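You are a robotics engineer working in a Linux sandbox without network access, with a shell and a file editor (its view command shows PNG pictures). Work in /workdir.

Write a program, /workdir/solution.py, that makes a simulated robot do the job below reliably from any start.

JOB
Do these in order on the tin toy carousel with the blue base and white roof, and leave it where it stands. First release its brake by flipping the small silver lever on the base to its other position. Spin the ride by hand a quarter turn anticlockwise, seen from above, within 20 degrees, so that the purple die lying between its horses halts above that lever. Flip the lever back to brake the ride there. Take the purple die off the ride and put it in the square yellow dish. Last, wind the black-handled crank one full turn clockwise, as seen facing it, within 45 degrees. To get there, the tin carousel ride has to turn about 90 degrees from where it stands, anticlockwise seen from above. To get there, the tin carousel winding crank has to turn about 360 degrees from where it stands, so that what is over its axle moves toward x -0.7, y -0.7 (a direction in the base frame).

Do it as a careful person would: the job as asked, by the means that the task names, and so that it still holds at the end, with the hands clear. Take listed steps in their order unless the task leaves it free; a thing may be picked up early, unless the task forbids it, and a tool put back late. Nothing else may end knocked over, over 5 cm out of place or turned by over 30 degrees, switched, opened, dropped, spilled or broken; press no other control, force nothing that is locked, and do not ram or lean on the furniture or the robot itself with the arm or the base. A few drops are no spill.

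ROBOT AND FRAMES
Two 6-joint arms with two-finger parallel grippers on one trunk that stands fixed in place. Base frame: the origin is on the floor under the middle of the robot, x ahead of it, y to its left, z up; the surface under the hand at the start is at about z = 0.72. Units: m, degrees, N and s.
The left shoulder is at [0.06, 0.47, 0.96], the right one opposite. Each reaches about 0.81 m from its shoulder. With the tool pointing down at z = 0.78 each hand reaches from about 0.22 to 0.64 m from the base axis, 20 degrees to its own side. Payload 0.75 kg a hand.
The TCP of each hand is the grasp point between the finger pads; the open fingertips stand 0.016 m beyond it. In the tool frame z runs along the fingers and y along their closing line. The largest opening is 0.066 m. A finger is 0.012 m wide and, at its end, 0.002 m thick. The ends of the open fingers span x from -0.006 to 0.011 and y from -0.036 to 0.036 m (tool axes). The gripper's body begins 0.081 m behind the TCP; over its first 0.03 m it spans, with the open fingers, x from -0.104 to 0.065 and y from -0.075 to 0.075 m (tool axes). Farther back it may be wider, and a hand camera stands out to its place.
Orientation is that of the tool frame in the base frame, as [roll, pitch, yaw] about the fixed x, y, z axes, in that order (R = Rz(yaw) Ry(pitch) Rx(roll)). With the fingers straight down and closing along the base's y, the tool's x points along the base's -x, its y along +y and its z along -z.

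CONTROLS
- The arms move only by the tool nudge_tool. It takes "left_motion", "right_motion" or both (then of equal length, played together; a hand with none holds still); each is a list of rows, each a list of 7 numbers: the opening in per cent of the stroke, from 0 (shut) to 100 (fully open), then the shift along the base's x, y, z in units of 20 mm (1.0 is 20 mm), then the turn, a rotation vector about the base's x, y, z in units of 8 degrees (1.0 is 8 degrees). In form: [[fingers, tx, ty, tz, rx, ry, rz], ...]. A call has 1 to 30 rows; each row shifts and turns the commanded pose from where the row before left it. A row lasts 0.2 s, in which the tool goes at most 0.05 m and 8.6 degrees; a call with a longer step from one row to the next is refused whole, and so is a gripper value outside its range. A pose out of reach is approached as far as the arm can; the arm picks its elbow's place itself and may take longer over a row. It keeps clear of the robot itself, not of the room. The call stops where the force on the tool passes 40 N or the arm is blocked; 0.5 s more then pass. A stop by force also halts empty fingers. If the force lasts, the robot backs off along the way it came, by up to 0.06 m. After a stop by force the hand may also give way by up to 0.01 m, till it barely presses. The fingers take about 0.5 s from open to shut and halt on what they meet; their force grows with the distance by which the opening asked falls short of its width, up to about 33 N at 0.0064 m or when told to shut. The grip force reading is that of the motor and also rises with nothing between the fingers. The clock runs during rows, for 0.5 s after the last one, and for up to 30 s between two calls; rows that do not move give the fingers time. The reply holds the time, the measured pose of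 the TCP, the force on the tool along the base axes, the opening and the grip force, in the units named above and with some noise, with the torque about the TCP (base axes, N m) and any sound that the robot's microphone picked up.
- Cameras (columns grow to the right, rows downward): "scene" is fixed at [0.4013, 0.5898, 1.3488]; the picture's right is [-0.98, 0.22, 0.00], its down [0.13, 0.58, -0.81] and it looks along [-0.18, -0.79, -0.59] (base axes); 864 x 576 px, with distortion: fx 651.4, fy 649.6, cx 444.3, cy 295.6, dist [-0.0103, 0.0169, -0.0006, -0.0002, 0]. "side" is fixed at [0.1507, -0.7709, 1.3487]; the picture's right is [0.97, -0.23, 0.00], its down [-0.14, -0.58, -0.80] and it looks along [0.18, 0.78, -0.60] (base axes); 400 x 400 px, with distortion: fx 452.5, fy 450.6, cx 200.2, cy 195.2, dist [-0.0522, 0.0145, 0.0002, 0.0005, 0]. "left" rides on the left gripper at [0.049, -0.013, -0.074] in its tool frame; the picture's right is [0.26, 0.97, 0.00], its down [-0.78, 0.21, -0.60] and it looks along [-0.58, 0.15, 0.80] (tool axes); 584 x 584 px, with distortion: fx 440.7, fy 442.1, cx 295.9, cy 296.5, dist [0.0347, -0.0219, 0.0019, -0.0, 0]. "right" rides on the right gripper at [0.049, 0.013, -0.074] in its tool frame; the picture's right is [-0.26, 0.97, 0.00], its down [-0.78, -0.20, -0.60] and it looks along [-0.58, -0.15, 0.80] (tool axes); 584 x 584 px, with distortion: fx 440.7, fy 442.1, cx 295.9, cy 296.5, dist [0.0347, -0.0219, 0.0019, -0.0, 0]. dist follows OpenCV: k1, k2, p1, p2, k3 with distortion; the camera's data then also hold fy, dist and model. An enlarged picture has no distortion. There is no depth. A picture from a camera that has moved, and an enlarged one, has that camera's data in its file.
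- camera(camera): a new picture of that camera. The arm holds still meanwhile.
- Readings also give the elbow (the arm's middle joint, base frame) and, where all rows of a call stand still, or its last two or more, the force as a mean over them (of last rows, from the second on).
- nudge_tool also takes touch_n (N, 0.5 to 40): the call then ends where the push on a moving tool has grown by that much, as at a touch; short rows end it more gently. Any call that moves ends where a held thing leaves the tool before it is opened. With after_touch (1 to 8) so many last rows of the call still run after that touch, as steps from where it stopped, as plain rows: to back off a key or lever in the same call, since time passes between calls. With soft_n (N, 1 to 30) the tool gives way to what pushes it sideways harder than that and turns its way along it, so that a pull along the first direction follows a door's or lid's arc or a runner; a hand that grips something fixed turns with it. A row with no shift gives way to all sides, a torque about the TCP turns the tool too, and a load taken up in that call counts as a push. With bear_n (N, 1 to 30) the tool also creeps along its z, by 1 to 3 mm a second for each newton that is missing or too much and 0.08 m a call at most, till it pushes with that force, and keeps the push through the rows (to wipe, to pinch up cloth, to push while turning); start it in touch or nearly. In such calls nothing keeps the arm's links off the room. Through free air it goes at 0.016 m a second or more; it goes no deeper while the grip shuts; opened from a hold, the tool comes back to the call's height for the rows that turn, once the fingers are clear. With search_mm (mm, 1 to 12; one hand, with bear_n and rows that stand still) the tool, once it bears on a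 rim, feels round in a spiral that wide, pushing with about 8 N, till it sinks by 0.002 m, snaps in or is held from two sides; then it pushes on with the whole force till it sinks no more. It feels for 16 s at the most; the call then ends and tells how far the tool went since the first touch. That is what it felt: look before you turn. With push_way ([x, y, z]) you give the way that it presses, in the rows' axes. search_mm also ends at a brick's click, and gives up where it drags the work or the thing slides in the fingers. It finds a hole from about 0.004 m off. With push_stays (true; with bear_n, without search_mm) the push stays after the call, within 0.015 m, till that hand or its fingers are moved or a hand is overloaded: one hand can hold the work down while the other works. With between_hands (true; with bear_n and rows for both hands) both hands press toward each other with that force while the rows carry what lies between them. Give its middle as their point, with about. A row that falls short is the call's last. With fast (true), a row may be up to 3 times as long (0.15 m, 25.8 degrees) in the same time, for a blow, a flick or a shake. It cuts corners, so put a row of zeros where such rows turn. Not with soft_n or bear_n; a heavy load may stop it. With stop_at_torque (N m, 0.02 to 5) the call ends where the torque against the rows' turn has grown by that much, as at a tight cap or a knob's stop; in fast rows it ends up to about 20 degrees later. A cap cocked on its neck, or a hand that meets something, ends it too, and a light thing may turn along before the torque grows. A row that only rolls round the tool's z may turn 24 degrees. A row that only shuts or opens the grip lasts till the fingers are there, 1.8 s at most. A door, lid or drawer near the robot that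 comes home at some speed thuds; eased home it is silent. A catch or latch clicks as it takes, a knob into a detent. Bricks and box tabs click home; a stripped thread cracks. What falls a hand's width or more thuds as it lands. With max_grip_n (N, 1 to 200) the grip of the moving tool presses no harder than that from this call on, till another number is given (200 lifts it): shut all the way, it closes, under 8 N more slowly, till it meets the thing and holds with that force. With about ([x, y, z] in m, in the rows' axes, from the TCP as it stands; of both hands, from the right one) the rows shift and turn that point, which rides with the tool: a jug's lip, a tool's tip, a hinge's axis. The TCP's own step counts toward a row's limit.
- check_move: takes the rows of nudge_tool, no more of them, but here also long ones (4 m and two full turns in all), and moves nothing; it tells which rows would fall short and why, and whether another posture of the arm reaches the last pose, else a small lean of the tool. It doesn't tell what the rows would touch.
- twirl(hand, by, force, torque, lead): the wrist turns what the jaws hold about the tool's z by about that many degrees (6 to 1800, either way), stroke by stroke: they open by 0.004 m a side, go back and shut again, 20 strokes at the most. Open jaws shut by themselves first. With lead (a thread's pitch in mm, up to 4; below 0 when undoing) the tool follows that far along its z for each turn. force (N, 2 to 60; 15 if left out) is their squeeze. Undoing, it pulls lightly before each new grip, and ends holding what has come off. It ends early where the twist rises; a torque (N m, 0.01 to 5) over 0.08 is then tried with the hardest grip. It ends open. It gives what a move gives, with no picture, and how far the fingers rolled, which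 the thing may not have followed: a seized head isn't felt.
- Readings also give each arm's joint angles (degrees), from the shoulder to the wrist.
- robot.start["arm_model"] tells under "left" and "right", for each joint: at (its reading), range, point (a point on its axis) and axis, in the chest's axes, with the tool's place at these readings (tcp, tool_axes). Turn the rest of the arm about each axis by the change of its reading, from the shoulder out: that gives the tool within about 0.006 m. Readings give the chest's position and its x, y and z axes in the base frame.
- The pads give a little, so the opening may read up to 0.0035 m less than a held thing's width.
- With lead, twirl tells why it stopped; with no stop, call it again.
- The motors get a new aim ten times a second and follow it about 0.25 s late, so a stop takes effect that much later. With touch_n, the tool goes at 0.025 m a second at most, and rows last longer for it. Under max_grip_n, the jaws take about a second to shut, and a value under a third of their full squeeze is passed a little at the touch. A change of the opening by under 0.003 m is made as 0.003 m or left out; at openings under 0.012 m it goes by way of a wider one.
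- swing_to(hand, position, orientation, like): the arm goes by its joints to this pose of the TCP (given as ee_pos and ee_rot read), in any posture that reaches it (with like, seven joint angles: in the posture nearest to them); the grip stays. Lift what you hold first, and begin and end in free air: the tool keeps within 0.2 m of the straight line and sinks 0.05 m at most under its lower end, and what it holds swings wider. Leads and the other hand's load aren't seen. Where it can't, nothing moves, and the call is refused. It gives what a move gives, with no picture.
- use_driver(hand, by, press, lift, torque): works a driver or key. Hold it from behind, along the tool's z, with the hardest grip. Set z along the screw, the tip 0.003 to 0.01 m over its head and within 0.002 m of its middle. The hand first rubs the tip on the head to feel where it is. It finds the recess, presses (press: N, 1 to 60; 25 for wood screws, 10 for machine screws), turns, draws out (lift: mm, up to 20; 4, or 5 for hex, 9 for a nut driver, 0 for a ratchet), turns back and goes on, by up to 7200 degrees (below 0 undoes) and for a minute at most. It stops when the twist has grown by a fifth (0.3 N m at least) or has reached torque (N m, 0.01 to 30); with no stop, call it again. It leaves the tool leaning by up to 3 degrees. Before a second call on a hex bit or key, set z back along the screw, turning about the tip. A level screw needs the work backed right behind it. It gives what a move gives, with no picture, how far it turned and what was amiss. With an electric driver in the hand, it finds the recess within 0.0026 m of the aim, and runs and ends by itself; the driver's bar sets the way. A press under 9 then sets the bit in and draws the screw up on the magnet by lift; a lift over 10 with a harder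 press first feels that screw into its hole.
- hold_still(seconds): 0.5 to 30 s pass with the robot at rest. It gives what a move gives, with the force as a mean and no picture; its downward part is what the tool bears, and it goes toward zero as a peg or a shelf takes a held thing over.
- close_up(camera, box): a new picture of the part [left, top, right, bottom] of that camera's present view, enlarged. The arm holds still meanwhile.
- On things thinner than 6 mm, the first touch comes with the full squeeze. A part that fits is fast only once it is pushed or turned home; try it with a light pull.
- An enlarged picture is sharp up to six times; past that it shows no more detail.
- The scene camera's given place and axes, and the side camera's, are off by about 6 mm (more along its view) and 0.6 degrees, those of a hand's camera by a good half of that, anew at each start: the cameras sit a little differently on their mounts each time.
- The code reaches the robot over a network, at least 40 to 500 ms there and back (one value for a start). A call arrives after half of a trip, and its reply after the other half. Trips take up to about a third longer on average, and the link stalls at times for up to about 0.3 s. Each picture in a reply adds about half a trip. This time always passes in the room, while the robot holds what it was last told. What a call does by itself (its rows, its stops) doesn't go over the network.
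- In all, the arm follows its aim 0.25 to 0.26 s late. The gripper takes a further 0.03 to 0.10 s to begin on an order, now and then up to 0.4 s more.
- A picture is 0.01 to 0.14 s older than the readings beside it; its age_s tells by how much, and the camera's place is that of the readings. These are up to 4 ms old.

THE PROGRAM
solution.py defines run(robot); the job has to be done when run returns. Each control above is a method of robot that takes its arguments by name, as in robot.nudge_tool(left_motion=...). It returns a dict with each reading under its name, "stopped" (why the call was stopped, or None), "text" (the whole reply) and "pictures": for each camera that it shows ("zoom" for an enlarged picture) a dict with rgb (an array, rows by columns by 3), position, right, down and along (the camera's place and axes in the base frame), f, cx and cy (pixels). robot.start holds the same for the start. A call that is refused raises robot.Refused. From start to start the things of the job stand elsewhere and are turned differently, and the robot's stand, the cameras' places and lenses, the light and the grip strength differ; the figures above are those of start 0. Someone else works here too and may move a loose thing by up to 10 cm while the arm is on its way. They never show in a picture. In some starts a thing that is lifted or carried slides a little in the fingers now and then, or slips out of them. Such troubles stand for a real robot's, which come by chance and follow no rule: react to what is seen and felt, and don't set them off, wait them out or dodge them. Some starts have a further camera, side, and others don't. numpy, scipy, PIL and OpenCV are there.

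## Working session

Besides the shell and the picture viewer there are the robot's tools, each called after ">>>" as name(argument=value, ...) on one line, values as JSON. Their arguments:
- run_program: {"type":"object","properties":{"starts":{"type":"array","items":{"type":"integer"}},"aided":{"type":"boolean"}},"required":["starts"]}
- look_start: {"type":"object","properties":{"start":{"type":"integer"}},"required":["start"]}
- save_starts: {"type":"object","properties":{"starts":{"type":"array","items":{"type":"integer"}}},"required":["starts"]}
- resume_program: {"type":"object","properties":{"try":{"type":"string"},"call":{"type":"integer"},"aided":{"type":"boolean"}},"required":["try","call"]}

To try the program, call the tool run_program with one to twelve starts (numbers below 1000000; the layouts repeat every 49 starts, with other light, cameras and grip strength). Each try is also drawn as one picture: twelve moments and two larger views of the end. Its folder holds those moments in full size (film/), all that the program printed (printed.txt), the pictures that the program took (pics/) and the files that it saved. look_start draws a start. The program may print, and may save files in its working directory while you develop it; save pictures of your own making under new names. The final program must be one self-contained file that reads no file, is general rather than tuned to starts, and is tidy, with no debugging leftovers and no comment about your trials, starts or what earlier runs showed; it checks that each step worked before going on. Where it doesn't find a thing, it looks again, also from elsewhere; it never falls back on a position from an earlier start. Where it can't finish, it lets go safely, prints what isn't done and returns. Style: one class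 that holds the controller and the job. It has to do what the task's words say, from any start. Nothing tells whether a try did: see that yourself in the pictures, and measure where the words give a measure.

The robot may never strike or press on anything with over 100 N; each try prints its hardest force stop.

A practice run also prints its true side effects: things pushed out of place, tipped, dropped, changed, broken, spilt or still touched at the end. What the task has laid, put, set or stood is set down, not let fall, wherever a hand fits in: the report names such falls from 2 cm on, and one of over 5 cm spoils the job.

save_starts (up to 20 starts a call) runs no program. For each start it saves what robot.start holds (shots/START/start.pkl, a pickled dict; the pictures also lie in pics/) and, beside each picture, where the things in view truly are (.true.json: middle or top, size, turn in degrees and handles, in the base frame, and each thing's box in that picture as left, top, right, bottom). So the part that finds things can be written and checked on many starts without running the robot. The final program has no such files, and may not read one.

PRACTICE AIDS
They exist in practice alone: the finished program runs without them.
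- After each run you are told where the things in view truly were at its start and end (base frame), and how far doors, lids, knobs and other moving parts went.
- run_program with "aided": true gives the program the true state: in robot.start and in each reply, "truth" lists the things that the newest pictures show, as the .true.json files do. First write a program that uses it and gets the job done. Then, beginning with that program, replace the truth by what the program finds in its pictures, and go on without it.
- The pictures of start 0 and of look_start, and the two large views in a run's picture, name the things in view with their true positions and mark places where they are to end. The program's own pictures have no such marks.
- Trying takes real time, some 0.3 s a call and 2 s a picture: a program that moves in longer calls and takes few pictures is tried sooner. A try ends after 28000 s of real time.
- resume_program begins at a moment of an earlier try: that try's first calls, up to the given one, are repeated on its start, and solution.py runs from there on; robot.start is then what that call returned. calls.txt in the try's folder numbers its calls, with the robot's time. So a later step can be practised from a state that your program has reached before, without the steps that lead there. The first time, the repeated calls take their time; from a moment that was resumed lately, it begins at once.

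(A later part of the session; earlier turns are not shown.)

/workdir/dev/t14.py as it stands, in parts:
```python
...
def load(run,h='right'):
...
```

```bash
cd /workdir; cat src/c_kin.py; cat src/x_debug.py; cat src/e8.py
```

```text
# ---------------------------------------------------------------- kinematics

def make_arm(start, hand):
    model = start["arm_model"][hand]
    chest = frame(start["chest position"], Rotation.from_matrix(np.array(start["chest axes"]).T).as_matrix())
    axes = np.array(model["axis"])[JOINTS] @ chest[:3, :3].T
    axes /= np.linalg.norm(axes, axis=1, keepdims=True)
    tool = chest @ frame(model["tcp"], Rotation.from_matrix(np.array(model["tool_axes"]).T).as_matrix())
    return SimpleNamespace(hand=hand, zero=np.radians(model["at"])[JOINTS], limits=np.radians(model["range"])[JOINTS],
                           points=apply(chest, np.array(model["point"])[JOINTS]), axes=axes, tool=tool,
                           cross=np.array([np.cross(np.eye(3), axis) for axis in axes]))


def chain(arm, joints):
    """The tool's pose, and a point on each joint's axis and that axis."""
    angles = (joints - arm.zero)[:, None, None]
    turns = np.eye(3) + np.sin(angles) * arm.cross + (1 - np.cos(angles)) * (arm.cross @ arm.cross)
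    rotation, shift, points, axes = np.eye(3), np.zeros(3), [], []
    for point, axis, joint_turn in zip(arm.points, arm.axes, turns):
        points.append(rotation @ point + shift)
        axes.append(rotation @ axis)
        rotation = rotation @ joint_turn
        shift = points[-1] - rotation @ point
    return frame(shift, rotation) @ arm.tool, np.array(points), np.array(axes)


def forward(arm, joints):
    return chain(arm, joints)[0]


def solve(arm, pose, seed):
    """The joints near the seed that give the pose, or None."""
    joints, weights = np.array(seed, float), np.repeat([1, 0.2], 3)
    for _ in range(40):
        tool, points, axes = chain(arm, joints)
        error = step_between(tool, pose) * weights
        if np.linalg.norm(error) < 2e-5:
            inside = (joints > arm.limits[:, 0] + 0.02).all() and (joints < arm.limits[:, 1] - 0.02).all()
            return joints if inside else None
        slopes = np.c_[np.cross(axes, tool[:3, 3] - points), axes].T * weights[:, None]
        step = slopes.T @ np.linalg.solve(slopes @ slopes.T + 1e-6 * np.eye(6), error)
        joints += step * min(1, 0.3 / np.abs(step).max())
    return None


def straight(start, end, spacing=0.01):
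    """Poses along the straight line from start (left out) to end."""
    step = step_between(start, end)
    count = int(max(np.linalg.norm(step[:3]), 0.2 * np.linalg.norm(step[3:])) / spacing) + 1
    return [displaced(start, step * k / count) for k in range(1, count + 1)]


def track(arm, poses, joints):
    """Joints that follow the poses from the given ones on without a jump, or None."""
    path = [joints]
    for pose in poses:
        path.append(solve(arm, pose, path[-1]))
        if path[-1] is None or np.abs(path[-1] - path[-2]).max() > 0.35:
            return None
    return path[1:]


def postures(arm, pose):
    """The sets of joints, elbow up, that give the pose: one for each way of bending the wrist."""
    wrist = apply(pose @ inverse(arm.tool), arm.points[4])
    joints = np.array([np.radians(azimuth_of(wrist - arm.points[1])) * arm.axes[0, 2], 0.3, 1.7, 0, 0, 0])
    for _ in range(8):
        _, points, axes = chain(arm, joints)
        slopes = np.cross(axes[:3], points[4] - points[:3]).T
        joints[:3] += np.linalg.lstsq(slopes, wrist - points[4], rcond=None)[0].clip(-0.5, 0.5)
    if np.linalg.norm(wrist - points[4]) > 0.002:
        return []
    bend = np.arccos(np.clip(forward(arm, joints)[:3, 2] @ pose[:3, 2], -1, 1))
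    found = []
    for way in (1, -1):
        seed = np.r_[joints[:3], 0, way * bend, 0]
        for joint, tool_axis in ((3, 2), (5, 0)):
            tool, _, axes = chain(arm, seed)
            seed[joint] = signed_angle(tool[:3, tool_axis], pose[:3, tool_axis], axes[joint])
        found.append(solve(arm, pose, seed))
    return [joints for joints in found if joints is not None]


def signed_angle(first, second, axis):
    return np.arctan2(np.cross(first, second) @ axis, first @ second - (first @ axis) * (second @ axis))


# ---------------------------------------------------------------- clearance

def shell(low, high, spacing=0.012):
    """Points on the faces of a box."""
    points = grid(*[np.linspace(a, b, int((b - a) / spacing) + 2) for a, b in zip(low, high)])
    return points[(np.isclose(points, low) | np.isclose(points, high)).any(1)]


HAND_BODY = np.r_[shell((-0.025, -0.075, -0.105), (0.025, 0.075, -0.078)),
                  shell((-0.104, -0.025, -0.125), (-0.025, 0.025, -0.085)),
                  shell((0.025, -0.03, -0.1), (0.066, 0.03, -0.07)),
                  shell((-0.04, -0.035, -0.2), (0.03, 0.035, -0.105), 0.02)]


def finger_points(width):
    """Points on the edges of both fingers."""
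    back = np.linspace(0, 0.094, 20)
    xs = [np.interp(back, (0, 0.063), ends) for ends in ((-0.004, -0.028), (0.003, 0), (0.01, 0.028))]
    ys = [width / 2 + np.interp(back, (0, 0.063), ends) for ends in ((0, 0), (0.002, 0.0274))]
    return np.concatenate([np.c_[x, side * y, 0.016 - back] for x in xs for y in ys for side in (1, -1)])


def box_distance(points, low, high):
    beyond = np.maximum(np.array(low) - points, points - np.array(high))
    return np.linalg.norm(beyond.clip(0), axis=-1) + beyond.max(-1).clip(None, 0)


def carousel_distance(points, crank):
    """Distances from the drum, the column, the roof and the crank; points in the carousel's frame."""
    section = np.c_[np.hypot(points[:, 0], points[:, 1]), points[:, 2]]
    cone = np.maximum((section - (ROOF_R, 0.2518)) @ (0.46, 0.89), box_distance(section, (-1, ROOF_Z), (ROOF_R, 0.32)))
    parts = [box_distance(section, (-1, -1), (DRUM_R, RIM_Z)), box_distance(section, (-1, 0.1), (RIM_R, RIM_Z)),
             box_distance(section, (-1, 0), (DECK_R, DECK_Z)), box_distance(section, (-1, 0), (COLUMN_R, ROOF_Z)), cone]
    if crank is not None:
        local = apply(inverse(crank_frame(crank)), points)
        parts += [box_distance(local, corners.min(0), corners.max(0)) for _, corners in CRANK]
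    return np.min(parts, 0)


def horse_distance(points, ride):
    """Distances from the horses with their feet and poles; points in the carousel's frame."""
    parts = []
    for azimuth in HORSE_AZIMUTHS:
        local = apply(inverse(turn(Z, ride + azimuth) @ frame(HORSE_R * X)), points)
        section = np.c_[np.hypot(local[:, 0], local[:, 1]), local[:, 2]]
        parts += [box_distance(section, (-1, 0), (0.02, 0.12)), box_distance(section, (-1, 0), (0.002, ROOF_Z)),
                  box_distance(local, (-0.009, -0.021, 0), (0.009, 0.025, 0.168)),
                  box_distance(local, (-0.007, -0.036, 0.168), (0.007, -0.008, 0.193))]
    return np.min(parts, 0)



# ================================================================ debug
import pickle
np.set_printoptions(precision=4,suppress=True,linewidth=170)
def draw(view,solids,im=None):
    if im is None: im=view.rgb[:,:,::-1].copy()
    sol=placed(inverse(view.pose),[(c or 'x',v) for c,v in solids])
    for e in outlines(view,sol,3):
        for u in e.pixels.round().astype(int): im[u[1],u[0]]=(0,255,0) if e.colour!='x' else (255,255,0)
    return im
class Spy:
    def __init__(s,robot):
        s.r=robot; s.start=robot.start; s.Refused=robot.Refused; s.tr={}; s.n=0; s.log=[]; s.note(robot.start)
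    def note(s,r):
        for t in r.get('truth',[]): s.tr[t['name']]=t
    def __getattr__(s,k):
        def call(**kw):
            r=getattr(s.r,k)(**kw); s.n+=1; s.note(r)
            s.log.append((k,kw,{a:b for a,b in r.items() if a!='pictures'}))
            if r.get('stopped'): print('   STOPPED',s.n,r['stopped'])
            ex={a:b for a,b in r.items() if a not in s.start and 'mean' not in a and 'allow' not in a and a not in('truth','age_s','stops so far') and 'stopped' not in a}
            if ex and k=='nudge_tool': print('   EXTRA',s.n,ex)
            return r
        return call
    def truth(s):
        try: return 'TRUE lever %.1f ride %.1f crank %.1f c %s die %s'%(s.tr['tin carousel brake lever']['now'],s.tr['tin carousel ride']['now'],s.tr['tin carousel winding crank']['now'],s.tr['tin carousel ride']['centre'][:2],s.tr['game die']['centre'])
        except KeyError: return ''
class Dev(CarouselJob):
    def __init__(s,robot):
        s.views=[]; s.tag=''
        super().__init__(Spy(robot))
    def take_view(s,camera):
        v=super().take_view(camera); s.last_view=v; return v
    def look(s,arm,*a,**k):
        before=inverse(s.toy())@s.tool(arm)
        v=super().look(arm,*a,**k); w=s.last_view
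        d=step_between(before,inverse(s.toy())@s.tool(arm))
        print('look',s.robot.n,arm.hand[0],s.tag,'match %.2f hits %d'%(w.result.match,w.result.hits),'jump',(d[:3]*1e3).round(1),np.degrees(d[3:]).round(1),'ride %.1f'%s.ride,s.robot.truth())
        s.snap(w); return v
    def snap(s,w,extra=()):
        im=draw(w,placed(s.toy(),carousel(s.ride,s.lever,s.crank))+list(extra))
        cv2.putText(im,'%d %s'%(s.robot.n,s.tag),(5,25),0,0.8,(0,255,255),2); cv2.imwrite('v%03d.jpg'%s.robot.n,im)
    def show(s,arm,tag='',target=None):
        T=inverse(s.toy())@s.tool(arm)
        e='' if target is None else 'err %s'%(step_between(target,s.tool(arm))[:3]*1e3).round(1)
        print('%-7s'%tag,s.robot.n,arm.hand[0],'p',(T[:3,3]*1e3).round(1),e,'lag',np.degrees(arm.command-arm.joints).round(1),'F',arm.force,'w',arm.width,'q',np.degrees(arm.joints).round(0))
    def peek(s,cam='scene'):
        s.robot.camera(camera=cam); print('    ',s.robot.truth())
    def zoom(s,cam,P,R):
        v=make_view(s.robot.start['pictures'][cam]); c=apply(inverse(v.pose),P); u=project(v,c); k=R*v.focal[0]/c[2]; W,H=v.size
        r=s.robot.close_up(camera=cam,box=[int(max(0,u[0]-k*W/H)),int(max(0,u[1]-k)),int(min(W,u[0]+k*W/H)),int(min(H,u[1]+k))])
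        im=r['pictures']['zoom']['rgb'][:,:,::-1].copy(); cv2.putText(im,'%d %s'%(s.robot.n,s.tag),(5,25),0,0.8,(0,255,255),2); cv2.imwrite('v%03d.jpg'%s.robot.n,im); print('    ',s.robot.truth())
    def sync(s,arm,q):
        T=forward(arm,q)
        s.read(s.robot.swing_to(hand=arm.hand,position=T[:3,3].tolist(),orientation=Rotation.from_matrix(T[:3,:3]).as_euler('xyz',degrees=True).tolist(),like=np.insert(np.degrees(q),2,0).tolist()))
        arm.command=q.copy()
    def at(s,p,heading,pitch,roll): return s.toy()@tool_pose(p,heading,pitch,roll)
    def ik(s,arm,T,seed):
        q=solve(arm,T,np.radians(seed)); assert q is not None; return q
def run(robot):
    j=Dev(robot)
    try: exp(j)
    finally: pickle.dump(j.robot.log,open('log.pkl','wb'))
def exp(j):
    c=j.robot.tr['tin carousel ride']['centre']; j.state[:2]=c[:2]
    R,L=j.arms['right'],j.arms['left']
    for a in (L,R): j.swing(a,j.PARK)
    mid=apply(j.toy(),[0,0,.13])
    print(j.face(R,mid,.36,(185,200),(15,25))); j.show(R,'face'); j.look(R)
    j.flip_lever(25)
    j.drag_roof(90)
    j.read(j.robot.hold_still(seconds=2)); print(j.robot.truth())
    j.ride=j.robot.tr['tin carousel ride']['now']
    print(j.face(R,mid,.36,(185,200),(15,25))); j.look(R)
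    j.flip_lever(-25)
```

```bash
cd /workdir; cat src/d_ctrl.py
```

```text
class Unfinished(Exception):
    """A step can't be done."""


class CarouselJob:
    """The controller of both arms and the job."""

    PARK = np.radians([10, -25, 105, 0, 100, 10])
    LEADS = np.radians([[-0.1, -1.8, -0.9, -0.2, -0.1, -0.2], [0.1, 0.0, 0.0, 0.2, 0.1, 0.2]])
    LEARNING = np.array([0.3, 0.9, 0.7, 0.15, 0.25, 0.15])
    STIFFNESS = 150.0

    def __init__(self, robot):
        self.robot = robot
        self.arms = {hand: make_arm(robot.start, hand) for hand in HANDS}
        self.read(robot.start)
        # The estimate: the carousel's x, y, z and yaw, then six joint offsets and the camera's seat for each arm.
        self.state = np.zeros(28)
        arm_spread = np.r_[np.radians([1.2, 1, 1, 3, 2, 3.5]), [0.004] * 3, [0.006] * 3]
        self.covariance = np.diag(np.r_[0.01, 0.01, 0.003, 0.05, arm_spread, arm_spread] ** 2)
        self.ride, self.lever, self.crank = 0.0, -LEVER_SWING, 0.0
        for index, arm in enumerate(self.arms.values()):
            arm.offsets, arm.seat = slice(4 + 12 * index, 10 + 12 * index), slice(10 + 12 * index, 16 + 12 * index)
            arm.command, arm.opening = arm.joints, arm.width
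            arm.leads = self.LEADS.copy()
            self.seat_camera(arm, make_view(robot.start["pictures"][arm.hand]))

    # ------------------------------------------------------------ moving

    def read(self, reply):
        self.reply = reply
        for hand, arm in self.arms.items():
            arm.reading = frame(reply[f"{hand}_ee_pos"],
                                Rotation.from_euler("xyz", reply[f"{hand}_ee_rot"], degrees=True).as_matrix())
            arm.joints = np.radians(reply[f"{hand}_joint angles"])[JOINTS]
            finer = solve(arm, arm.reading, arm.joints)
            if finer is not None and np.abs(finer - arm.joints).max() < 0.005:
                arm.joints = finer
            arm.width, arm.force = reply[f"{hand}_gripper_width"], np.array(reply[f"{hand}_force"])

    def true_joints(self, arm):
        return arm.joints + self.state[arm.offsets]

    def tool(self, arm):
        """Where the tool truly is, in the base frame."""
        return forward(arm, self.true_joints(arm))

    def send(self, arm, commands, pause=2, **options):
        """Plays a list of motor commands, split into rows that the robot takes."""
        rows = []
        for command in commands:
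            start, poses = arm.command, [forward(arm, arm.command)]
            size = step_between(poses[0], forward(arm, command))
            count = int(max(np.linalg.norm(size[:3]) / 0.04, np.linalg.norm(size[3:]) / 0.13)) + 1
            poses += [forward(arm, start + (command - start) * k / count) for k in range(1, count + 1)]
            rows += [step_between(a, b) / np.repeat([0.02, np.radians(8)], 3) for a, b in zip(poses, poses[1:])]
            arm.command = command
        percent = float(np.clip(100 * arm.opening / STROKE, 0, 100))
        rows = [[percent, *row.tolist()] for row in rows + [np.zeros(6)] * pause]
        for first in range(0, len(rows), 30):
            self.read(self.robot.nudge_tool(**{f"{arm.hand}_motion": rows[first:first + 30]}, **options))
            if self.reply["stopped"]:
                arm.command = arm.joints
                return False
        return True

    def follow(self, arm, path, pushes=None, **options):
        """Goes through true joint positions, pushing with the given forces.

        Each motor is led by as much as friction and weight hold it back; free moves refine these leads.
        """
        commands, here, lead, way = [], arm.joints, np.clip(arm.command - arm.joints, *arm.leads), np.zeros(6)
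        for index, joints in enumerate(path):
            step = joints - self.state[arm.offsets] - here
            moving = np.abs(step) > 0.001
            here, way = here + moving * step, np.where(moving, np.sign(step), way)
            lead = np.where(moving, np.where(way > 0, arm.leads[1], arm.leads[0]), lead)
            commands.append(here + lead)
            if pushes is not None:
                tool, points, axes = chain(arm, joints)
                commands[-1] += np.cross(axes, tool[:3, 3] - points) @ pushes[index] / self.STIFFNESS
        done = self.send(arm, commands, **options)
        if done and pushes is None:
            change = self.LEARNING * np.clip(here - arm.joints, -0.03, 0.03)
            arm.leads += change * np.array([way < 0, way > 0]) + 0.4 * change * np.array([way > 0, way < 0])
            arm.leads.sort(axis=0)
        return done

    def settle(self, arm, pose, tolerance=0.0015):
        """Corrects what is left of the way to the pose. Tells whether the tool is there."""
        for attempt in range(5):
            error = step_between(self.tool(arm), pose)
            if np.linalg.norm(error[:3]) < tolerance and np.linalg.norm(error[3:]) < 0.02:
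                return True
            joints = solve(arm, pose, self.true_joints(arm))
            if attempt == 4 or joints is None or not self.follow(arm, [joints]):
                break
        return False

    def glide(self, arm, pose, spacing=0.01, tolerance=0.0015):
        """Moves the tool along a straight line."""
        path = track(arm, straight(self.tool(arm), pose, spacing), self.true_joints(arm))
        if path is None:
            raise Unfinished(f"the {arm.hand} arm can't reach")
        return self.follow(arm, path) and self.settle(arm, pose, tolerance)

    def swing(self, arm, joints):
        """Goes by the joints to true joint positions."""
        start = self.true_joints(arm)
        count = int(np.abs(joints - start).max() / 1.2) + 1
        lead = np.where(joints > start, arm.leads[1], arm.leads[0])
        for stop in np.linspace(start, joints, count + 1)[1:]:
            command = stop - self.state[arm.offsets] + lead
            pose = forward(arm, command)
            self.read(self.robot.swing_to(
                hand=arm.hand, position=pose[:3, 3].tolist(), like=np.insert(np.degrees(command), 2, 0).tolist(),
                orientation=Rotation.from_matrix(pose[:3, :3]).as_euler("xyz", degrees=True).tolist()))
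            if self.reply["stopped"] or np.abs(command - arm.joints)[:3].max() > 0.12:
                arm.command = arm.joints
                raise Unfinished(f"the {arm.hand} arm was stopped on its way")
            arm.command = command

    def travel(self, arm, goal):
        """Swings to true joint positions, by way of up to two others where the direct way isn't clear."""
        start = self.true_joints(arm)
        ends = [(joints, min(self.room(arm, joints))) for joints in (start, goal)]

        def clear(first, second):
            for joints in np.linspace(first, second, int(np.abs(second - first).max() / 0.08) + 3)[1:-1]:
                needed = min([0.04] + [gap - 0.003 + 0.04 * np.abs(joints - end).max() for end, gap in ends])
                if min(self.room(arm, joints)) < needed:
                    return False
            return True

        random = np.random.default_rng(0)
        for attempt in range(200):
            shares = [(), (0.5,), (0.15,), (0.85,), (0.15, 0.85)][attempt and 1 + (attempt - 1) % 4]
            size = min(1, 0.25 + attempt / 40)
            stops = [start + (goal - start) * share + size * random.normal((0, -0.4, 0.1, 0, 0, 0), 0.2)
                     for share in shares] + [goal]
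            inside = all((arm.limits[:, 0] < stop).all() and (stop < arm.limits[:, 1]).all() for stop in stops)
            if inside and all(clear(first, second) for first, second in zip([start] + stops, stops)):
                for stop in stops:
                    self.swing(arm, stop)
                return
        raise Unfinished(f"there is no clear way for the {arm.hand} arm")

    def choose(self, arm, plans, rate):
        """The best of some plans, each a list of tool poses, with the joints at its first pose.

        rate(plan, path) gives a plan's merit; stretched or straight joints and long swings count against it.
        """
        best = (-np.inf, None, None)
        for plan in plans:
            poses = [pose for ends in zip(plan.poses, plan.poses[1:]) for pose in straight(*ends, 0.025)]
            merit = None
            for joints in postures(arm, plan.poses[0]):
                path = track(arm, poses, joints)
                if path is None:
                    continue
                path = np.array([joints] + path)
                merit = rate(plan, path) if merit is None else merit
                slack = np.min([path - arm.limits[:, 0], arm.limits[:, 1] - path])
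                cost = (0.04 * max(0, 0.45 - np.abs(path[:, 4]).min()) + 0.02 * max(0, 0.9 - path[:, 2].min())
                        + 0.04 * max(0, 0.25 - slack) + 0.0004 * np.abs(joints - self.true_joints(arm)).sum())
                if merit - cost > best[0]:
                    best = (merit - cost, plan, joints)
        return best

    def face(self, arm, target, distance, azimuths, elevations):
        """Brings the hand's camera to look at a point from one of the given directions."""
        sight = arm.mount[:3, :3] @ (0, -0.22, 1)
        aim = frame(arm.mount[:3, 3]) @ frame(axes=Rotation.align_vectors([sight], [Z])[0].as_matrix())
        plans = [SimpleNamespace(poses=[tool_pose(target, azimuth + 180, elevation, roll) @ frame(-distance * Z)
                                        @ inverse(aim)])
                 for azimuth in azimuths for elevation in elevations for roll in range(0, 360, 45)]
        merit, plan, joints = self.choose(arm, plans, lambda plan, path: min(0.05, *self.room(arm, path[0])))
        if merit < 0.015:
            return False
        self.travel(arm, joints)
        return True

    def grip(self, arm, opening, **options):
        arm.opening = opening
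        return self.send(arm, [], pause=5, **options)

    def room(self, arm, joints, width=None, crank=True):
        """The least distances of the hand's body with the arm, and of the fingers, from what stands about."""
        tool, points, _ = chain(arm, joints)
        links = np.r_[np.linspace(points[1], points[2], 4)[2:], np.linspace(points[2], points[4], 12)]
        tips = finger_points(arm.opening if width is None else width)
        points = np.r_[links, apply(tool, np.r_[HAND_BODY, tips])]
        local = apply(inverse(self.toy()), points)
        distance = np.min([local[:, 2], box_distance(points, (-1, -1, 0), (0.185, 1, 0.83)),
                           carousel_distance(local, self.crank if crank else None),
                           horse_distance(local, self.ride)], 0)
        distance[:len(links)] -= 0.04
        return distance[:-len(tips)].min(), distance[-len(tips):].min()

    # ------------------------------------------------------------ seeing

    def toy(self, state=None):
        """The carousel's frame."""
        x, y, z, yaw = (self.state if state is None else state)[:4]
        return frame((x, y, TABLE_Z + z)) @ turn(Z, np.degrees(yaw))

    def mount(self, arm, state):
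        return displaced(arm.mount, state[arm.seat])

    def camera_pose(self, arm, state):
        """The hand's camera in the carousel's frame."""
        return inverse(self.toy(state)) @ forward(arm, arm.joints + state[arm.offsets]) @ self.mount(arm, state)

    def seat_camera(self, arm, view):
        """Finds from the fingers' outlines where the camera sits on the hand."""
        arm.mount = inverse(arm.reading) @ view.pose

        def build(seat):
            return placed(inverse(frame(seat) @ arm.mount), fingers(arm.width))

        span = np.linspace(-0.009, 0.009, 13)
        seats = grid(span, span, span[::2])
        guess = seats[np.argmax(shift_scores(view, build(np.zeros(3)), -seats @ arm.mount[:3, :3], 5))]
        result = fit(view, build, guess, np.zeros(3), 0.004 ** 2 * np.eye(3), (12, 8, 5))
        if result.match > 0.4:
            index = np.arange(3) + arm.seat.start
            self.state[index] = result.values
            self.covariance[index, index] = 0.0007 ** 2

    def take_view(self, camera):
        view = make_view(self.robot.camera(camera=camera)["pictures"][camera])
        if camera in self.arms:
            arm = self.arms[camera]
            arm.reading = view.pose @ inverse(arm.mount)
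            finer = solve(arm, arm.reading, arm.joints)
            if finer is not None and np.abs(finer - arm.joints).max() < 0.02:
                arm.joints = finer
            view.covers = placed(inverse(self.mount(arm, self.state)), fingers(arm.width, 0.002))
            view.pose = self.toy() @ self.camera_pose(arm, self.state)
        return view

    def camera_slopes(self, arm, state):
        pose = self.camera_pose(arm, state)
        return pose, np.array([step_between(pose, self.camera_pose(arm, state + step)) / 1e-5
                               for step in 1e-5 * np.eye(len(state))]).T

    def look(self, arm):
        """Fits the carousel to a picture of the hand's camera and refines the estimate with it."""
        view = self.take_view(arm.hand)
        drift = np.r_[0.0005, 0.0005, 0, 0.003, np.zeros(24)]
        drift[arm.offsets] = 0.002
        self.covariance += np.diag(drift ** 2)
        noise = np.diag(np.repeat([0.0004, 0.0015], 3) ** 2)
        pose, slopes = self.camera_slopes(arm, self.state)
        spread = np.diag(np.r_[np.zeros(6), 9.0])
        spread[:6, :6] = 2 * slopes @ self.covariance @ slopes.T + 9 * noise

        def build(values):
            return placed(inverse(displaced(pose, values)), carousel(self.ride + values[6], self.lever, self.crank))

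        span = np.linspace(-1, 1, 13) * min(0.045, 2 * np.sqrt(np.diag(spread)[:3].max()))
        shifts = grid(span, span, span[::2])
        shift = shifts[np.argmax(shift_scores(view, build(np.zeros(7)), shifts, 6))]
        result = fit(view, build, np.r_[-pose[:3, :3] @ shift, np.zeros(4)], np.zeros(7), spread, (30, 20, 12, 8, 5))
        view.result = result
        if result.match < 0.5 or result.hits < 80:
            return None
        seen = displaced(pose, result.values)
        error = np.linalg.inv(result.information + np.diag([1.0] * 6 + [1 / 9]))[:6, :6] + noise
        state = self.state
        for _ in range(3):
            pose, slopes = self.camera_slopes(arm, state)
            gain = self.covariance @ slopes.T @ np.linalg.inv(slopes @ self.covariance @ slopes.T + error)
            state = self.state + gain @ (step_between(pose, seen) + slopes @ (state - self.state))
        self.state, self.covariance = state, self.covariance - gain @ slopes @ self.covariance
        self.ride += result.values[6]
        view.pose = self.toy() @ seen
        return view

    # ------------------------------------------------------------ the lever

    def lever_poses(self, goal, heading, pitch):
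        """A finger's pad lifts the lever from below; the back of the shut fingers presses it down."""
        opening, contact = (0.021, (0.003, -0.0055, 0.003)) if goal > 0 else (0.0, (0.003, -0.0115, 0.003))

        def pose(angle, gap=0.0, back=0.0):
            point = apply(lever_frame(angle), -0.023 * X)
            return (self.toy() @ tool_pose(point, heading, pitch, -90)
                    @ frame(-np.array(contact) + (0, -np.sign(goal) * gap, -back)))

        return SimpleNamespace(opening=opening, pose=pose,
                               poses=[frame(0.05 * Z) @ pose(-goal, 0.0055, 0.09), pose(-goal, 0.0055, 0.04),
                                      pose(-goal, 0.0055), pose(goal)])

    def flip_lever(self, goal):
        arm, way = self.arms["right"], np.sign(goal)

        def rate(plan, path):
            body, tips = np.min([self.room(arm, joints, plan.opening) for joints in path[-4:]], 0)
            return min(body, 0.018) + 2 * min(tips, 0.003) - 0.0004 * plan.pitch

        plans = []
        for heading, pitch in grid(range(35, 70, 5), range(26, 40, 3)):
            plans.append(self.lever_poses(goal, heading, pitch))
            plans[-1].heading, plans[-1].pitch = heading, pitch
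        merit, plan, joints = self.choose(arm, plans, rate)
        print(merit, plan.heading, plan.pitch, np.degrees(joints).round())
        self.grip(arm, plan.opening)
        self.travel(arm, joints)
        self.look(arm)
        self.glide(arm, plan.pose(-goal, 0.0055, 0.04), tolerance=0.003)
        self.look(arm)
        self.glide(arm, plan.pose(-goal, 0.0055), 0.006, 0.002)
        for push in range(2, 32, 2):
            rise = (self.tool(arm) - plan.pose(0))[2, 3]
            angle = np.degrees(np.arcsin(np.clip(rise / 0.023, -1, 1)))
            if angle * way > 8 or "click" in self.reply.get("heard", ""):
                break
            angle = np.clip(angle + 10 * way, -20, 20)
            joints = solve(arm, plan.pose(angle), self.true_joints(arm))
            self.follow(arm, [joints], [way * push * (self.toy() @ lever_frame(angle))[:3, 2]])
            self.show(arm, 'F%d' % push); print('    ', self.robot.truth())
        self.lever = goal
        self.glide(arm, plan.pose(goal, 0.0055), tolerance=0.01)
        self.glide(arm, plan.pose(goal, 0.0055, 0.05), tolerance=0.01)
        self.glide(arm, frame(0.05 * Z) @ plan.pose(goal, 0.0055, 0.09), 0.02, tolerance=0.02)
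        self.look(arm)

    # ------------------------------------------------------------ the ride

    def drag_roof(self, degrees):
        """Turns the ride with the shut fingertips resting on its roof."""
        arm = self.arms["right"]
        middle = azimuth_of(apply(inverse(self.toy()), arm.points[1]))
        radius = 0.095
        height = 0.2518 + (APEX_Z - 0.2518) * (0.1182 - radius) / (0.1182 - 0.0108)

        def make(heading, pitch, roll):
            def pose(share, lift=0.0):
                point = polar(radius, middle + degrees * (share - 0.5), height + lift)
                return self.toy() @ tool_pose(point, heading, pitch, roll) @ frame((-0.004, 0, -0.016))
            return SimpleNamespace(pose=pose, name=(heading, pitch, roll), poses=[pose(0, 0.045), pose(0), pose(0.5), pose(1), pose(1, 0.045)])

        plans = [make(middle + 180 + aside, pitch, roll)
                 for aside in (-25, 0, 25) for pitch in (25, 40, 55) for roll in (0, -90, 90, 180)]
        merit, plan, joints = self.choose(arm, plans, lambda plan, path: min(0.03, *[self.room(arm, q)[0] for q in path]))
        print(merit, plan.name, np.degrees(joints).round())
        self.grip(arm, 0)
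        self.travel(arm, joints)
        self.glide(arm, plan.pose(0, 0.006), 0.008, 0.003)
        self.show(arm, 'over', plan.pose(0))
        for part in np.linspace(0, 1, 5)[:-1]:
            poses = [plan.pose(share, -0.002) for share in np.linspace(part, part + 0.25, 5)]
            path = track(arm, poses, self.true_joints(arm))
            self.follow(arm, path, [-4 * Z] * len(path))
            self.show(arm, 'drag', plan.pose(part + 0.25)); print('    ', self.robot.truth())
        self.glide(arm, frame(0.045 * Z) @ self.tool(arm), tolerance=0.02)
        print('    ', self.robot.truth())
        self.ride += degrees
```

```bash
cd /workdir; cat runs/012_start0/printed.txt; ls runs/012_start0 dev
```

```text
True
face    4 r p [-235.1  -69.   247.1]  lag [ 0.2 -0.3 -0.6 -0.7 -0.3  0.1] F [ -1.3 -14.    0.6] w 0.066 q [ 83.  22.  98. -64.  76.  15.]
look 5 r  match 0.90 hits 346 jump [  0.1 -13.4  -7.6] [ 0.   3.6 -2.8] ride -0.3 TRUE lever -0.0 ride 0.0 crank -0.0 c [0.52, 0.0] die [0.524, 0.049, 0.843]
0.009181867427138782 40 32 [  69.   22.  124. -129.   31. -121.]
look 9 r  match 0.85 hits 155 jump [ 1.6 -1.4 -0.2] [-0.1 -0.1  0.3] ride -1.2 TRUE lever -0.0 ride 0.0 crank -0.0 c [0.52, 0.0] die [0.524, 0.049, 0.843]
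look 13 r  match 0.81 hits 80 jump [-0.7 -0.   0.6] [0.2 0.1 0.2] ride -1.2 TRUE lever -0.0 ride 0.0 crank -0.0 c [0.52, 0.0] die [0.524, 0.049, 0.843]
   STOPPED 19 stopped in row 3 (right hand): the held thing left the tool; the commanded pose is now the measured one
F2      19 r p [-148.7   -2.5   50.7]  lag [0. 0. 0. 0. 0. 0.] F [2.7 3.1 0. ] w 0.0203 q [  65.   44.  105. -142.   30. -113.]
     TRUE lever -0.0 ride 0.1 crank -0.0 c [0.524, 0.003] die [0.53, 0.052, 0.843]
F4      20 r p [-147.5   -3.    51.8]  lag [-0.4 -2.3 -0.4 -0.1  0.6  0.4] F [ -2.4   2.7 -16.1] w 0.021 q [  64.   44.  105. -142.   30. -114.]
     TRUE lever 0.7 ride 0.1 crank -0.0 c [0.524, 0.003] die [0.53, 0.052, 0.843]
F6      21 r p [-147.8   -3.    52.7]  lag [-0.4 -2.8 -0.1 -0.1  0.6  0.5] F [  3.3  14.9 -22. ] w 0.0213 q [  64.   44.  105. -142.   30. -114.]
     TRUE lever 2.3 ride 0.1 crank -0.0 c [0.524, 0.003] die [0.53, 0.052, 0.843]
F8      22 r p [-146.4   -0.1   58.6]  lag [-0.5 -2.9 -0.7 -0.1  0.7  0.3] F [ -5.8  -3.3 -14.4] w 0.021 q [  65.   44.  104. -142.   30. -114.]
     TRUE lever 16.2 ride 0.1 crank -0.0 c [0.528, 0.004] die [0.534, 0.053, 0.843]
   EXTRA 23 {'heard': 'click'}
F10     23 r p [-136.6   -1.    71.5]  lag [-0.2 -2.9  0.1  0.3  0.2 -0.3] F [  4.2  12.4 -19.1] w 0.021 q [  64.   42.  104. -141.   30. -115.]
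     TRUE lever 50.0 ride 0.1 crank -0.0 c [0.529, 0.004] die [0.535, 0.053, 0.843]
look 27 r  match 0.78 hits 163 jump [-1.7 -2.  -2. ] [ 0.1  0.5 -0.1] ride -1.6 TRUE lever 49.8 ride 0.1 crank -0.0 c [0.529, 0.004] die [0.535, 0.053, 0.843]
0.02887564412348577 (np.float64(21.47897890647107), 40, 0) [  63.   21.   79.  -44.   48. -117.]
over    36 r p [-108.8   -8.9  275.2] err [-0.1 -1.   3.5] lag [ 0.3 -2.4 -0.8 -0.5  0.1  0.3] F [ 0.6 -0.2 -7.1] w 0.0 q [  64.   24.   83.  -53.   43. -109.]
drag    37 r p [-101.4  -46.3  268.8] err [-0.9 -2.3 -2.9] lag [-0.3 -1.2 -0.2  0.8  0.1 -0.9] F [ 5.4 12.5  5.1] w 0.0 q [  61.   19.   93.  -57.   38. -106.]
     TRUE lever 49.8 ride 20.7 crank -0.0 c [0.529, 0.004] die [0.518, 0.052, 0.843]
drag    38 r p [-80.2 -77.1 268.2] err [-1.  -2.8 -3.4] lag [-0.2 -1.2 -0.1  0.6 -0.  -0.5] F [ 6.9 12.9  2.6] w 0.0 q [  56.   16.   97.  -56.   34. -109.]
     TRUE lever 49.9 ride 41.1 crank -0.0 c [0.529, 0.004] die [0.502, 0.045, 0.843]
drag    39 r p [ -39.4 -100.7  268.3] err [ 8.4 -6.7 -3.3] lag [ 0.6  1.8 -0.1  1.7 -0.2 -0.7] F [-11.6 -16.1  14.5] w 0.0 q [  50.   18.   95.  -54.   31. -115.]
     TRUE lever 49.9 ride 66.4 crank -0.0 c [0.529, 0.004] die [0.487, 0.029, 0.843]
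drag    40 r p [  -3.2 -105.4  268.9] err [ 8.1 -5.1 -2.7] lag [ 0.5  1.8  0.2  1.1  0.1 -0.3] F [ -9.4 -12.1  12.9] w 0.0 q [  46.   21.   89.  -48.   29. -124.]
     TRUE lever 49.9 ride 85.9 crank -0.0 c [0.529, 0.004] die [0.481, 0.014, 0.843]
     TRUE lever 49.9 ride 85.4 crank -0.0 c [0.529, 0.004] die [0.481, 0.014, 0.843]
TRUE lever 49.9 ride 85.4 crank -0.0 c [0.529, 0.004] die [0.481, 0.014, 0.843]
True
look 45 r  match 0.81 hits 200 jump [-4.6 -1.   3.1] [ 0.1 -0.6  0.4] ride 83.0 TRUE lever 49.9 ride 85.4 crank -0.0 c [0.529, 0.004] die [0.481, 0.014, 0.843]
0.013126938743172712 40 26 [  69.   21.  124. -131.   36. -119.]
look 48 r  match 0.85 hits 122 jump [-0.4 -1.7 -2. ] [-0.2  0.2 -0. ] ride 82.3 TRUE lever 49.9 ride 85.4 crank -0.0 c [0.529, 0.004] die [0.481, 0.014, 0.843]
look 53 r  match 0.77 hits 116 jump [-0.5 -0.7  0. ] [ 0.1  0.2 -0. ] ride 80.4 TRUE lever 49.9 ride 85.4 crank -0.0 c [0.529, 0.004] die [0.481, 0.014, 0.843]
F2      59 r p [-145.     0.5   71.4]  lag [ 0.1  0.2  0.3  0.  -0.2 -0.3] F [6.  7.4 7.5] w 0.0 q [  64.   45.  105. -148.   37. -109.]
     TRUE lever 45.3 ride 85.4 crank -0.0 c [0.529, 0.004] die [0.481, 0.014, 0.843]
   EXTRA 60 {'heard': 'click'}
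F4      60 r p [-148.    -2.2   58.5]  lag [-0.2 -0.2 -0.1  0.2 -0.1 -0.4] F [-2.  -1.6  5.3] w 0.0 q [  64.   46.  105. -148.   36. -109.]
     TRUE lever -0.0 ride 85.4 crank -0.0 c [0.529, 0.004] die [0.481, 0.014, 0.843]
look 64 r  match 0.83 hits 134 jump [-0.   0.2  0. ] [ 0.1 -0.2  0.1] ride 80.9 TRUE lever -0.0 ride 85.4 crank -0.0 c [0.53, 0.004] die [0.482, 0.014, 0.843]
dev:
e1.py
e2.py
e3.py
err.pkl
fitted.pkl
kin.py
lib.py
m1.png
m2.png
m3.png
mont.py
o.png
o2.png
summ.py
t1.py
t10.py
t10b.py
t11.py
t11.txt
t12.py
t13.py
t14.py
t15.py
t16.py
t2.py
t3.py
t4.py
t5.py
t6.py
t7.py
t8.py
t9.py
vis0.py
vlog.py
vv.py
xcore.py
xj.py

runs/012_start0:
calls.txt
film
film.png
log.pkl
pics
printed.txt
solution.py
v005.jpg
v009.jpg
v013.jpg
v027.jpg
v045.jpg
v048.jpg
v053.jpg
v064.jpg
```

```bash
cd /workdir; cat src/mk.sh; cat dev/lib.py; cat dev/vv.py; cat > dev/lg.py <<'E'
import pickle,sys,glob,numpy as np
np.set_printoptions(precision=4,suppress=True,linewidth=190)
d=glob.glob('/workdir/runs/%03d_*'%int(sys.argv[1]))[0]
L=pickle.load(open(d+'/log.pkl','rb'))
a,b=int(sys.argv[2]),int(sys.argv[3]); h=sys.argv[4] if len(sys.argv)>4 else 'right'
for i,(k,kw,r) in enumerate(L,1):
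    if not a<=i<=b: continue
    tr={t['name']:t for t in r.get('truth',[])}
    s=''
    if 'tin carousel ride' in tr: s+=' c %s'%tr['tin carousel ride']['centre'][:2]
    if 'tin carousel brake lever' in tr: s+=' lev %s %s'%(tr['tin carousel brake lever']['now'],tr['tin carousel brake lever'].get('centre'))
    n=len(kw.get(h+'_motion',[]))
    print(i,k,n,r.get('time_s'),r.get(h+'_ee_pos'),r.get(h+'_force'),r.get(h+'_gripper_width'),r.get(h+'_grip_force'),s,r.get('stopped') or '')
E
python3 dev/lg.py 12 9 28
```

```text
#!/bin/bash
cd /workdir/src; cat a_geometry.py b_vision.py c_kin.py d_ctrl.py x_debug.py $1 > ../solution.py; python -m py_compile ../solution.py
import pickle, json, glob, numpy as np, cv2
from scipy.spatial.transform import Rotation as Rot
def load_start(s): return pickle.load(open(f'/workdir/shots/{s}/start.pkl','rb'))
def truth(s):
    th={}
    for f in glob.glob(f'/workdir/shots/{s}/pics/*.true.json'):
        for t in json.load(open(f))['things']: th[t['name']]=t
    return th
def load_pic(path):
    p=json.load(open(path.replace('.png','.json')))
    p={k:(np.array(v) if isinstance(v,list) else v) for k,v in p.items()}
    p['rgb']=cv2.imread(path)[:,:,::-1].copy()
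    return p
def camR(p): return np.array([p['right'],p['down'],p['along']]).T
def proj(p,X):
    X=np.asarray(X,float)
    d=(X-p['position'])@camR(p)
    x=d[...,0]/d[...,2]; y=d[...,1]/d[...,2]
    if 'dist' in p:
        k1,k2,p1,p2,k3=p['dist']; r2=x*x+y*y; s=1+k1*r2+k2*r2*r2+k3*r2**3
        x,y=x*s+2*p1*x*y+p2*(r2+2*x*x), y*s+p1*(r2+2*y*y)+2*p2*x*y
    return np.stack([p['cx']+p['f']*x,p['cy']+p.get('fy',p['f'])*y],-1)
def ray(p,uv):
    uv=np.asarray(uv,float).reshape(-1,1,2)
    K=np.array([[p['f'],0,p['cx']],[0,p.get('fy',p['f']),p['cy']],[0,0,1]])
    n=cv2.undistortPoints(uv,K,np.array(p.get('dist',np.zeros(5)),float)).reshape(-1,2)
    d=np.c_[n,np.ones(len(n))]@camR(p).T
    return d/np.linalg.norm(d,axis=1,keepdims=True)
def onz(p,uv,z):
    d=ray(p,uv); return p['position']+d*((z-p['position'][2])/d[:,2])[:,None]
def circ(c,r,z,n=72,a0=0):
    a=a0+np.linspace(0,2*np.pi,n+1)
    return np.c_[c[0]+r*np.cos(a),c[1]+r*np.sin(a),np.full(n+1,z)]
def draw(im,p,X,col,s=1,closed=False):
    u=(proj(p,X)+0.5)*s-0.5
    cv2.polylines(im,[np.round(u*16).astype(np.int32)],closed,col,1,cv2.LINE_AA,4)
def mont(ims,cols,w=None):
    if w: ims=[cv2.resize(i,(w,int(i.shape[0]*w/i.shape[1])),interpolation=cv2.INTER_AREA) for i in ims]
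    H=max(i.shape[0] for i in ims); W=max(i.shape[1] for i in ims)
    ims=[np.pad(i,((0,H-i.shape[0]),(0,W-i.shape[1]),(0,0))) for i in ims]
    while len(ims)%cols: ims.append(np.zeros_like(ims[0]))
    return np.vstack([np.hstack(ims[i:i+cols]) for i in range(0,len(ims),cols)])
from lib import *
import sys
d=glob.glob(f'/workdir/runs/{sys.argv[1]}*')[0]
fs=sorted(glob.glob(d+'/**/v[0-9]*.jpg',recursive=True))
if len(sys.argv)>4: fs=[f for f in fs if int(f.split('/v')[-1][:3]) in map(int,sys.argv[4:])]
w=int(sys.argv[3]); ims=[cv2.imread(f) for f in fs]
ims=[cv2.resize(i,(w,w*i.shape[0]//i.shape[1]),interpolation=cv2.INTER_AREA) for i in ims]
cv2.imwrite('/workdir/dev/o.png',mont(ims,int(sys.argv[2])))
9 camera 0 None None None None None  c [0.52, 0.0] lev -0.0 [0.38, 0.001, 0.763] 
10 nudge_tool 11 15.9 [0.33, -0.0099, 0.7781] [-5.1, -9.6, 7.9] 0.0215 0.2  c [0.52, 0.0] lev -0.0 [0.38, 0.001, 0.763] 
11 nudge_tool 3 17.1 [0.3304, -0.0112, 0.7775] [5.0, 11.2, -10.6] 0.0215 0.1  c [0.52, 0.0] lev -0.0 [0.38, 0.001, 0.763] 
12 nudge_tool 3 18.2 [0.3316, -0.0116, 0.7805] [3.2, 10.2, -12.2] 0.0215 0.1  c [0.52, 0.0] lev -0.0 [0.38, 0.001, 0.763] 
13 camera 0 None None None None None  c [0.52, 0.0] lev -0.0 [0.38, 0.001, 0.763] 
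14 nudge_tool 9 21.5 [0.3574, 0.0134, 0.767] [-10.8, -15.1, 14.8] 0.022 6.0  c [0.523, 0.002] lev -0.0 [0.383, 0.006, 0.763] 
15 nudge_tool 3 22.7 [0.3592, 0.0161, 0.7669] [-11.6, -15.7, 19.4] 0.022 5.9  c [0.524, 0.003] lev -0.0 [0.384, 0.008, 0.763] 
16 nudge_tool 3 23.9 [0.3593, 0.0162, 0.7668] [-4.6, -0.1, 16.3] 0.022 5.4  c [0.524, 0.003] lev -0.0 [0.384, 0.009, 0.763] 
17 nudge_tool 3 25.1 [0.3593, 0.0158, 0.7667] [-0.4, 1.0, 17.4] 0.0225 7.5  c [0.524, 0.003] lev -0.0 [0.384, 0.009, 0.763] 
18 nudge_tool 3 26.2 [0.3592, 0.0158, 0.7667] [-2.0, -0.2, 17.5] 0.0225 7.8  c [0.524, 0.003] lev -0.0 [0.384, 0.009, 0.763] 
19 nudge_tool 4 27.7 [0.3573, 0.0121, 0.7678] [2.7, 3.1, 0.0] 0.0203 0.0  c [0.524, 0.003] lev -0.0 [0.384, 0.009, 0.763] stopped in row 3 (right hand): the held thing left the tool; the commanded pose is now the measured one
20 nudge_tool 3 28.9 [0.3586, 0.0116, 0.769] [-2.4, 2.7, -16.1] 0.021 2.4  c [0.524, 0.003] lev 0.7 [0.384, 0.009, 0.764] 
21 nudge_tool 3 30.1 [0.3583, 0.0116, 0.7699] [3.3, 14.9, -22.0] 0.0213 3.2  c [0.524, 0.003] lev 2.3 [0.384, 0.009, 0.764] 
22 nudge_tool 3 31.3 [0.3597, 0.0145, 0.7758] [-5.8, -3.3, -14.4] 0.021 3.3  c [0.528, 0.004] lev 16.2 [0.387, 0.011, 0.768] 
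23 nudge_tool 3 32.5 [0.3697, 0.0138, 0.7888] [4.2, 12.4, -19.1] 0.021 3.3  c [0.529, 0.004] lev 50.0 [0.39, 0.013, 0.777] 
24 nudge_tool 5 34.0 [0.3655, 0.0065, 0.777] [9.5, 7.7, 6.1] 0.0215 4.5  c [0.529, 0.004] lev 46.9 [0.389, 0.013, 0.776] 
25 nudge_tool 8 36.2 [0.3258, -0.0176, 0.804] [6.0, 9.9, -9.7] 0.0203 0.0  c [0.529, 0.004] lev 49.8 [0.39, 0.013, 0.776] 
26 nudge_tool 6 38.0 [0.3011, -0.0374, 0.878] [3.8, 11.6, -8.4] 0.0203 0.0  c [0.529, 0.004] lev 49.8 [0.39, 0.013, 0.776] 
27 camera 0 None None None None None  c [0.529, 0.004] lev 49.8 [0.39, 0.013, 0.776] 
28 nudge_tool 5 41.2 [0.3004, -0.0384, 0.877] [2.1, 6.8, -7.8] 0.0 24.4  c [0.529, 0.004] lev 49.8 [0.39, 0.013, 0.776] 
```

```bash
cd /workdir; python3 dev/vv.py 12 4 450
```

```text
Traceback (most recent call last):
  File "/workdir/dev/vv.py", line 3, in <module>
    d=glob.glob(f'/workdir/runs/{sys.argv[1]}*')[0]
      ~~~~~~~~~~~~~~~~~~~~~~~~~~~~~~~~~~~~~~~~~~^^^
IndexError: list index out of range
```

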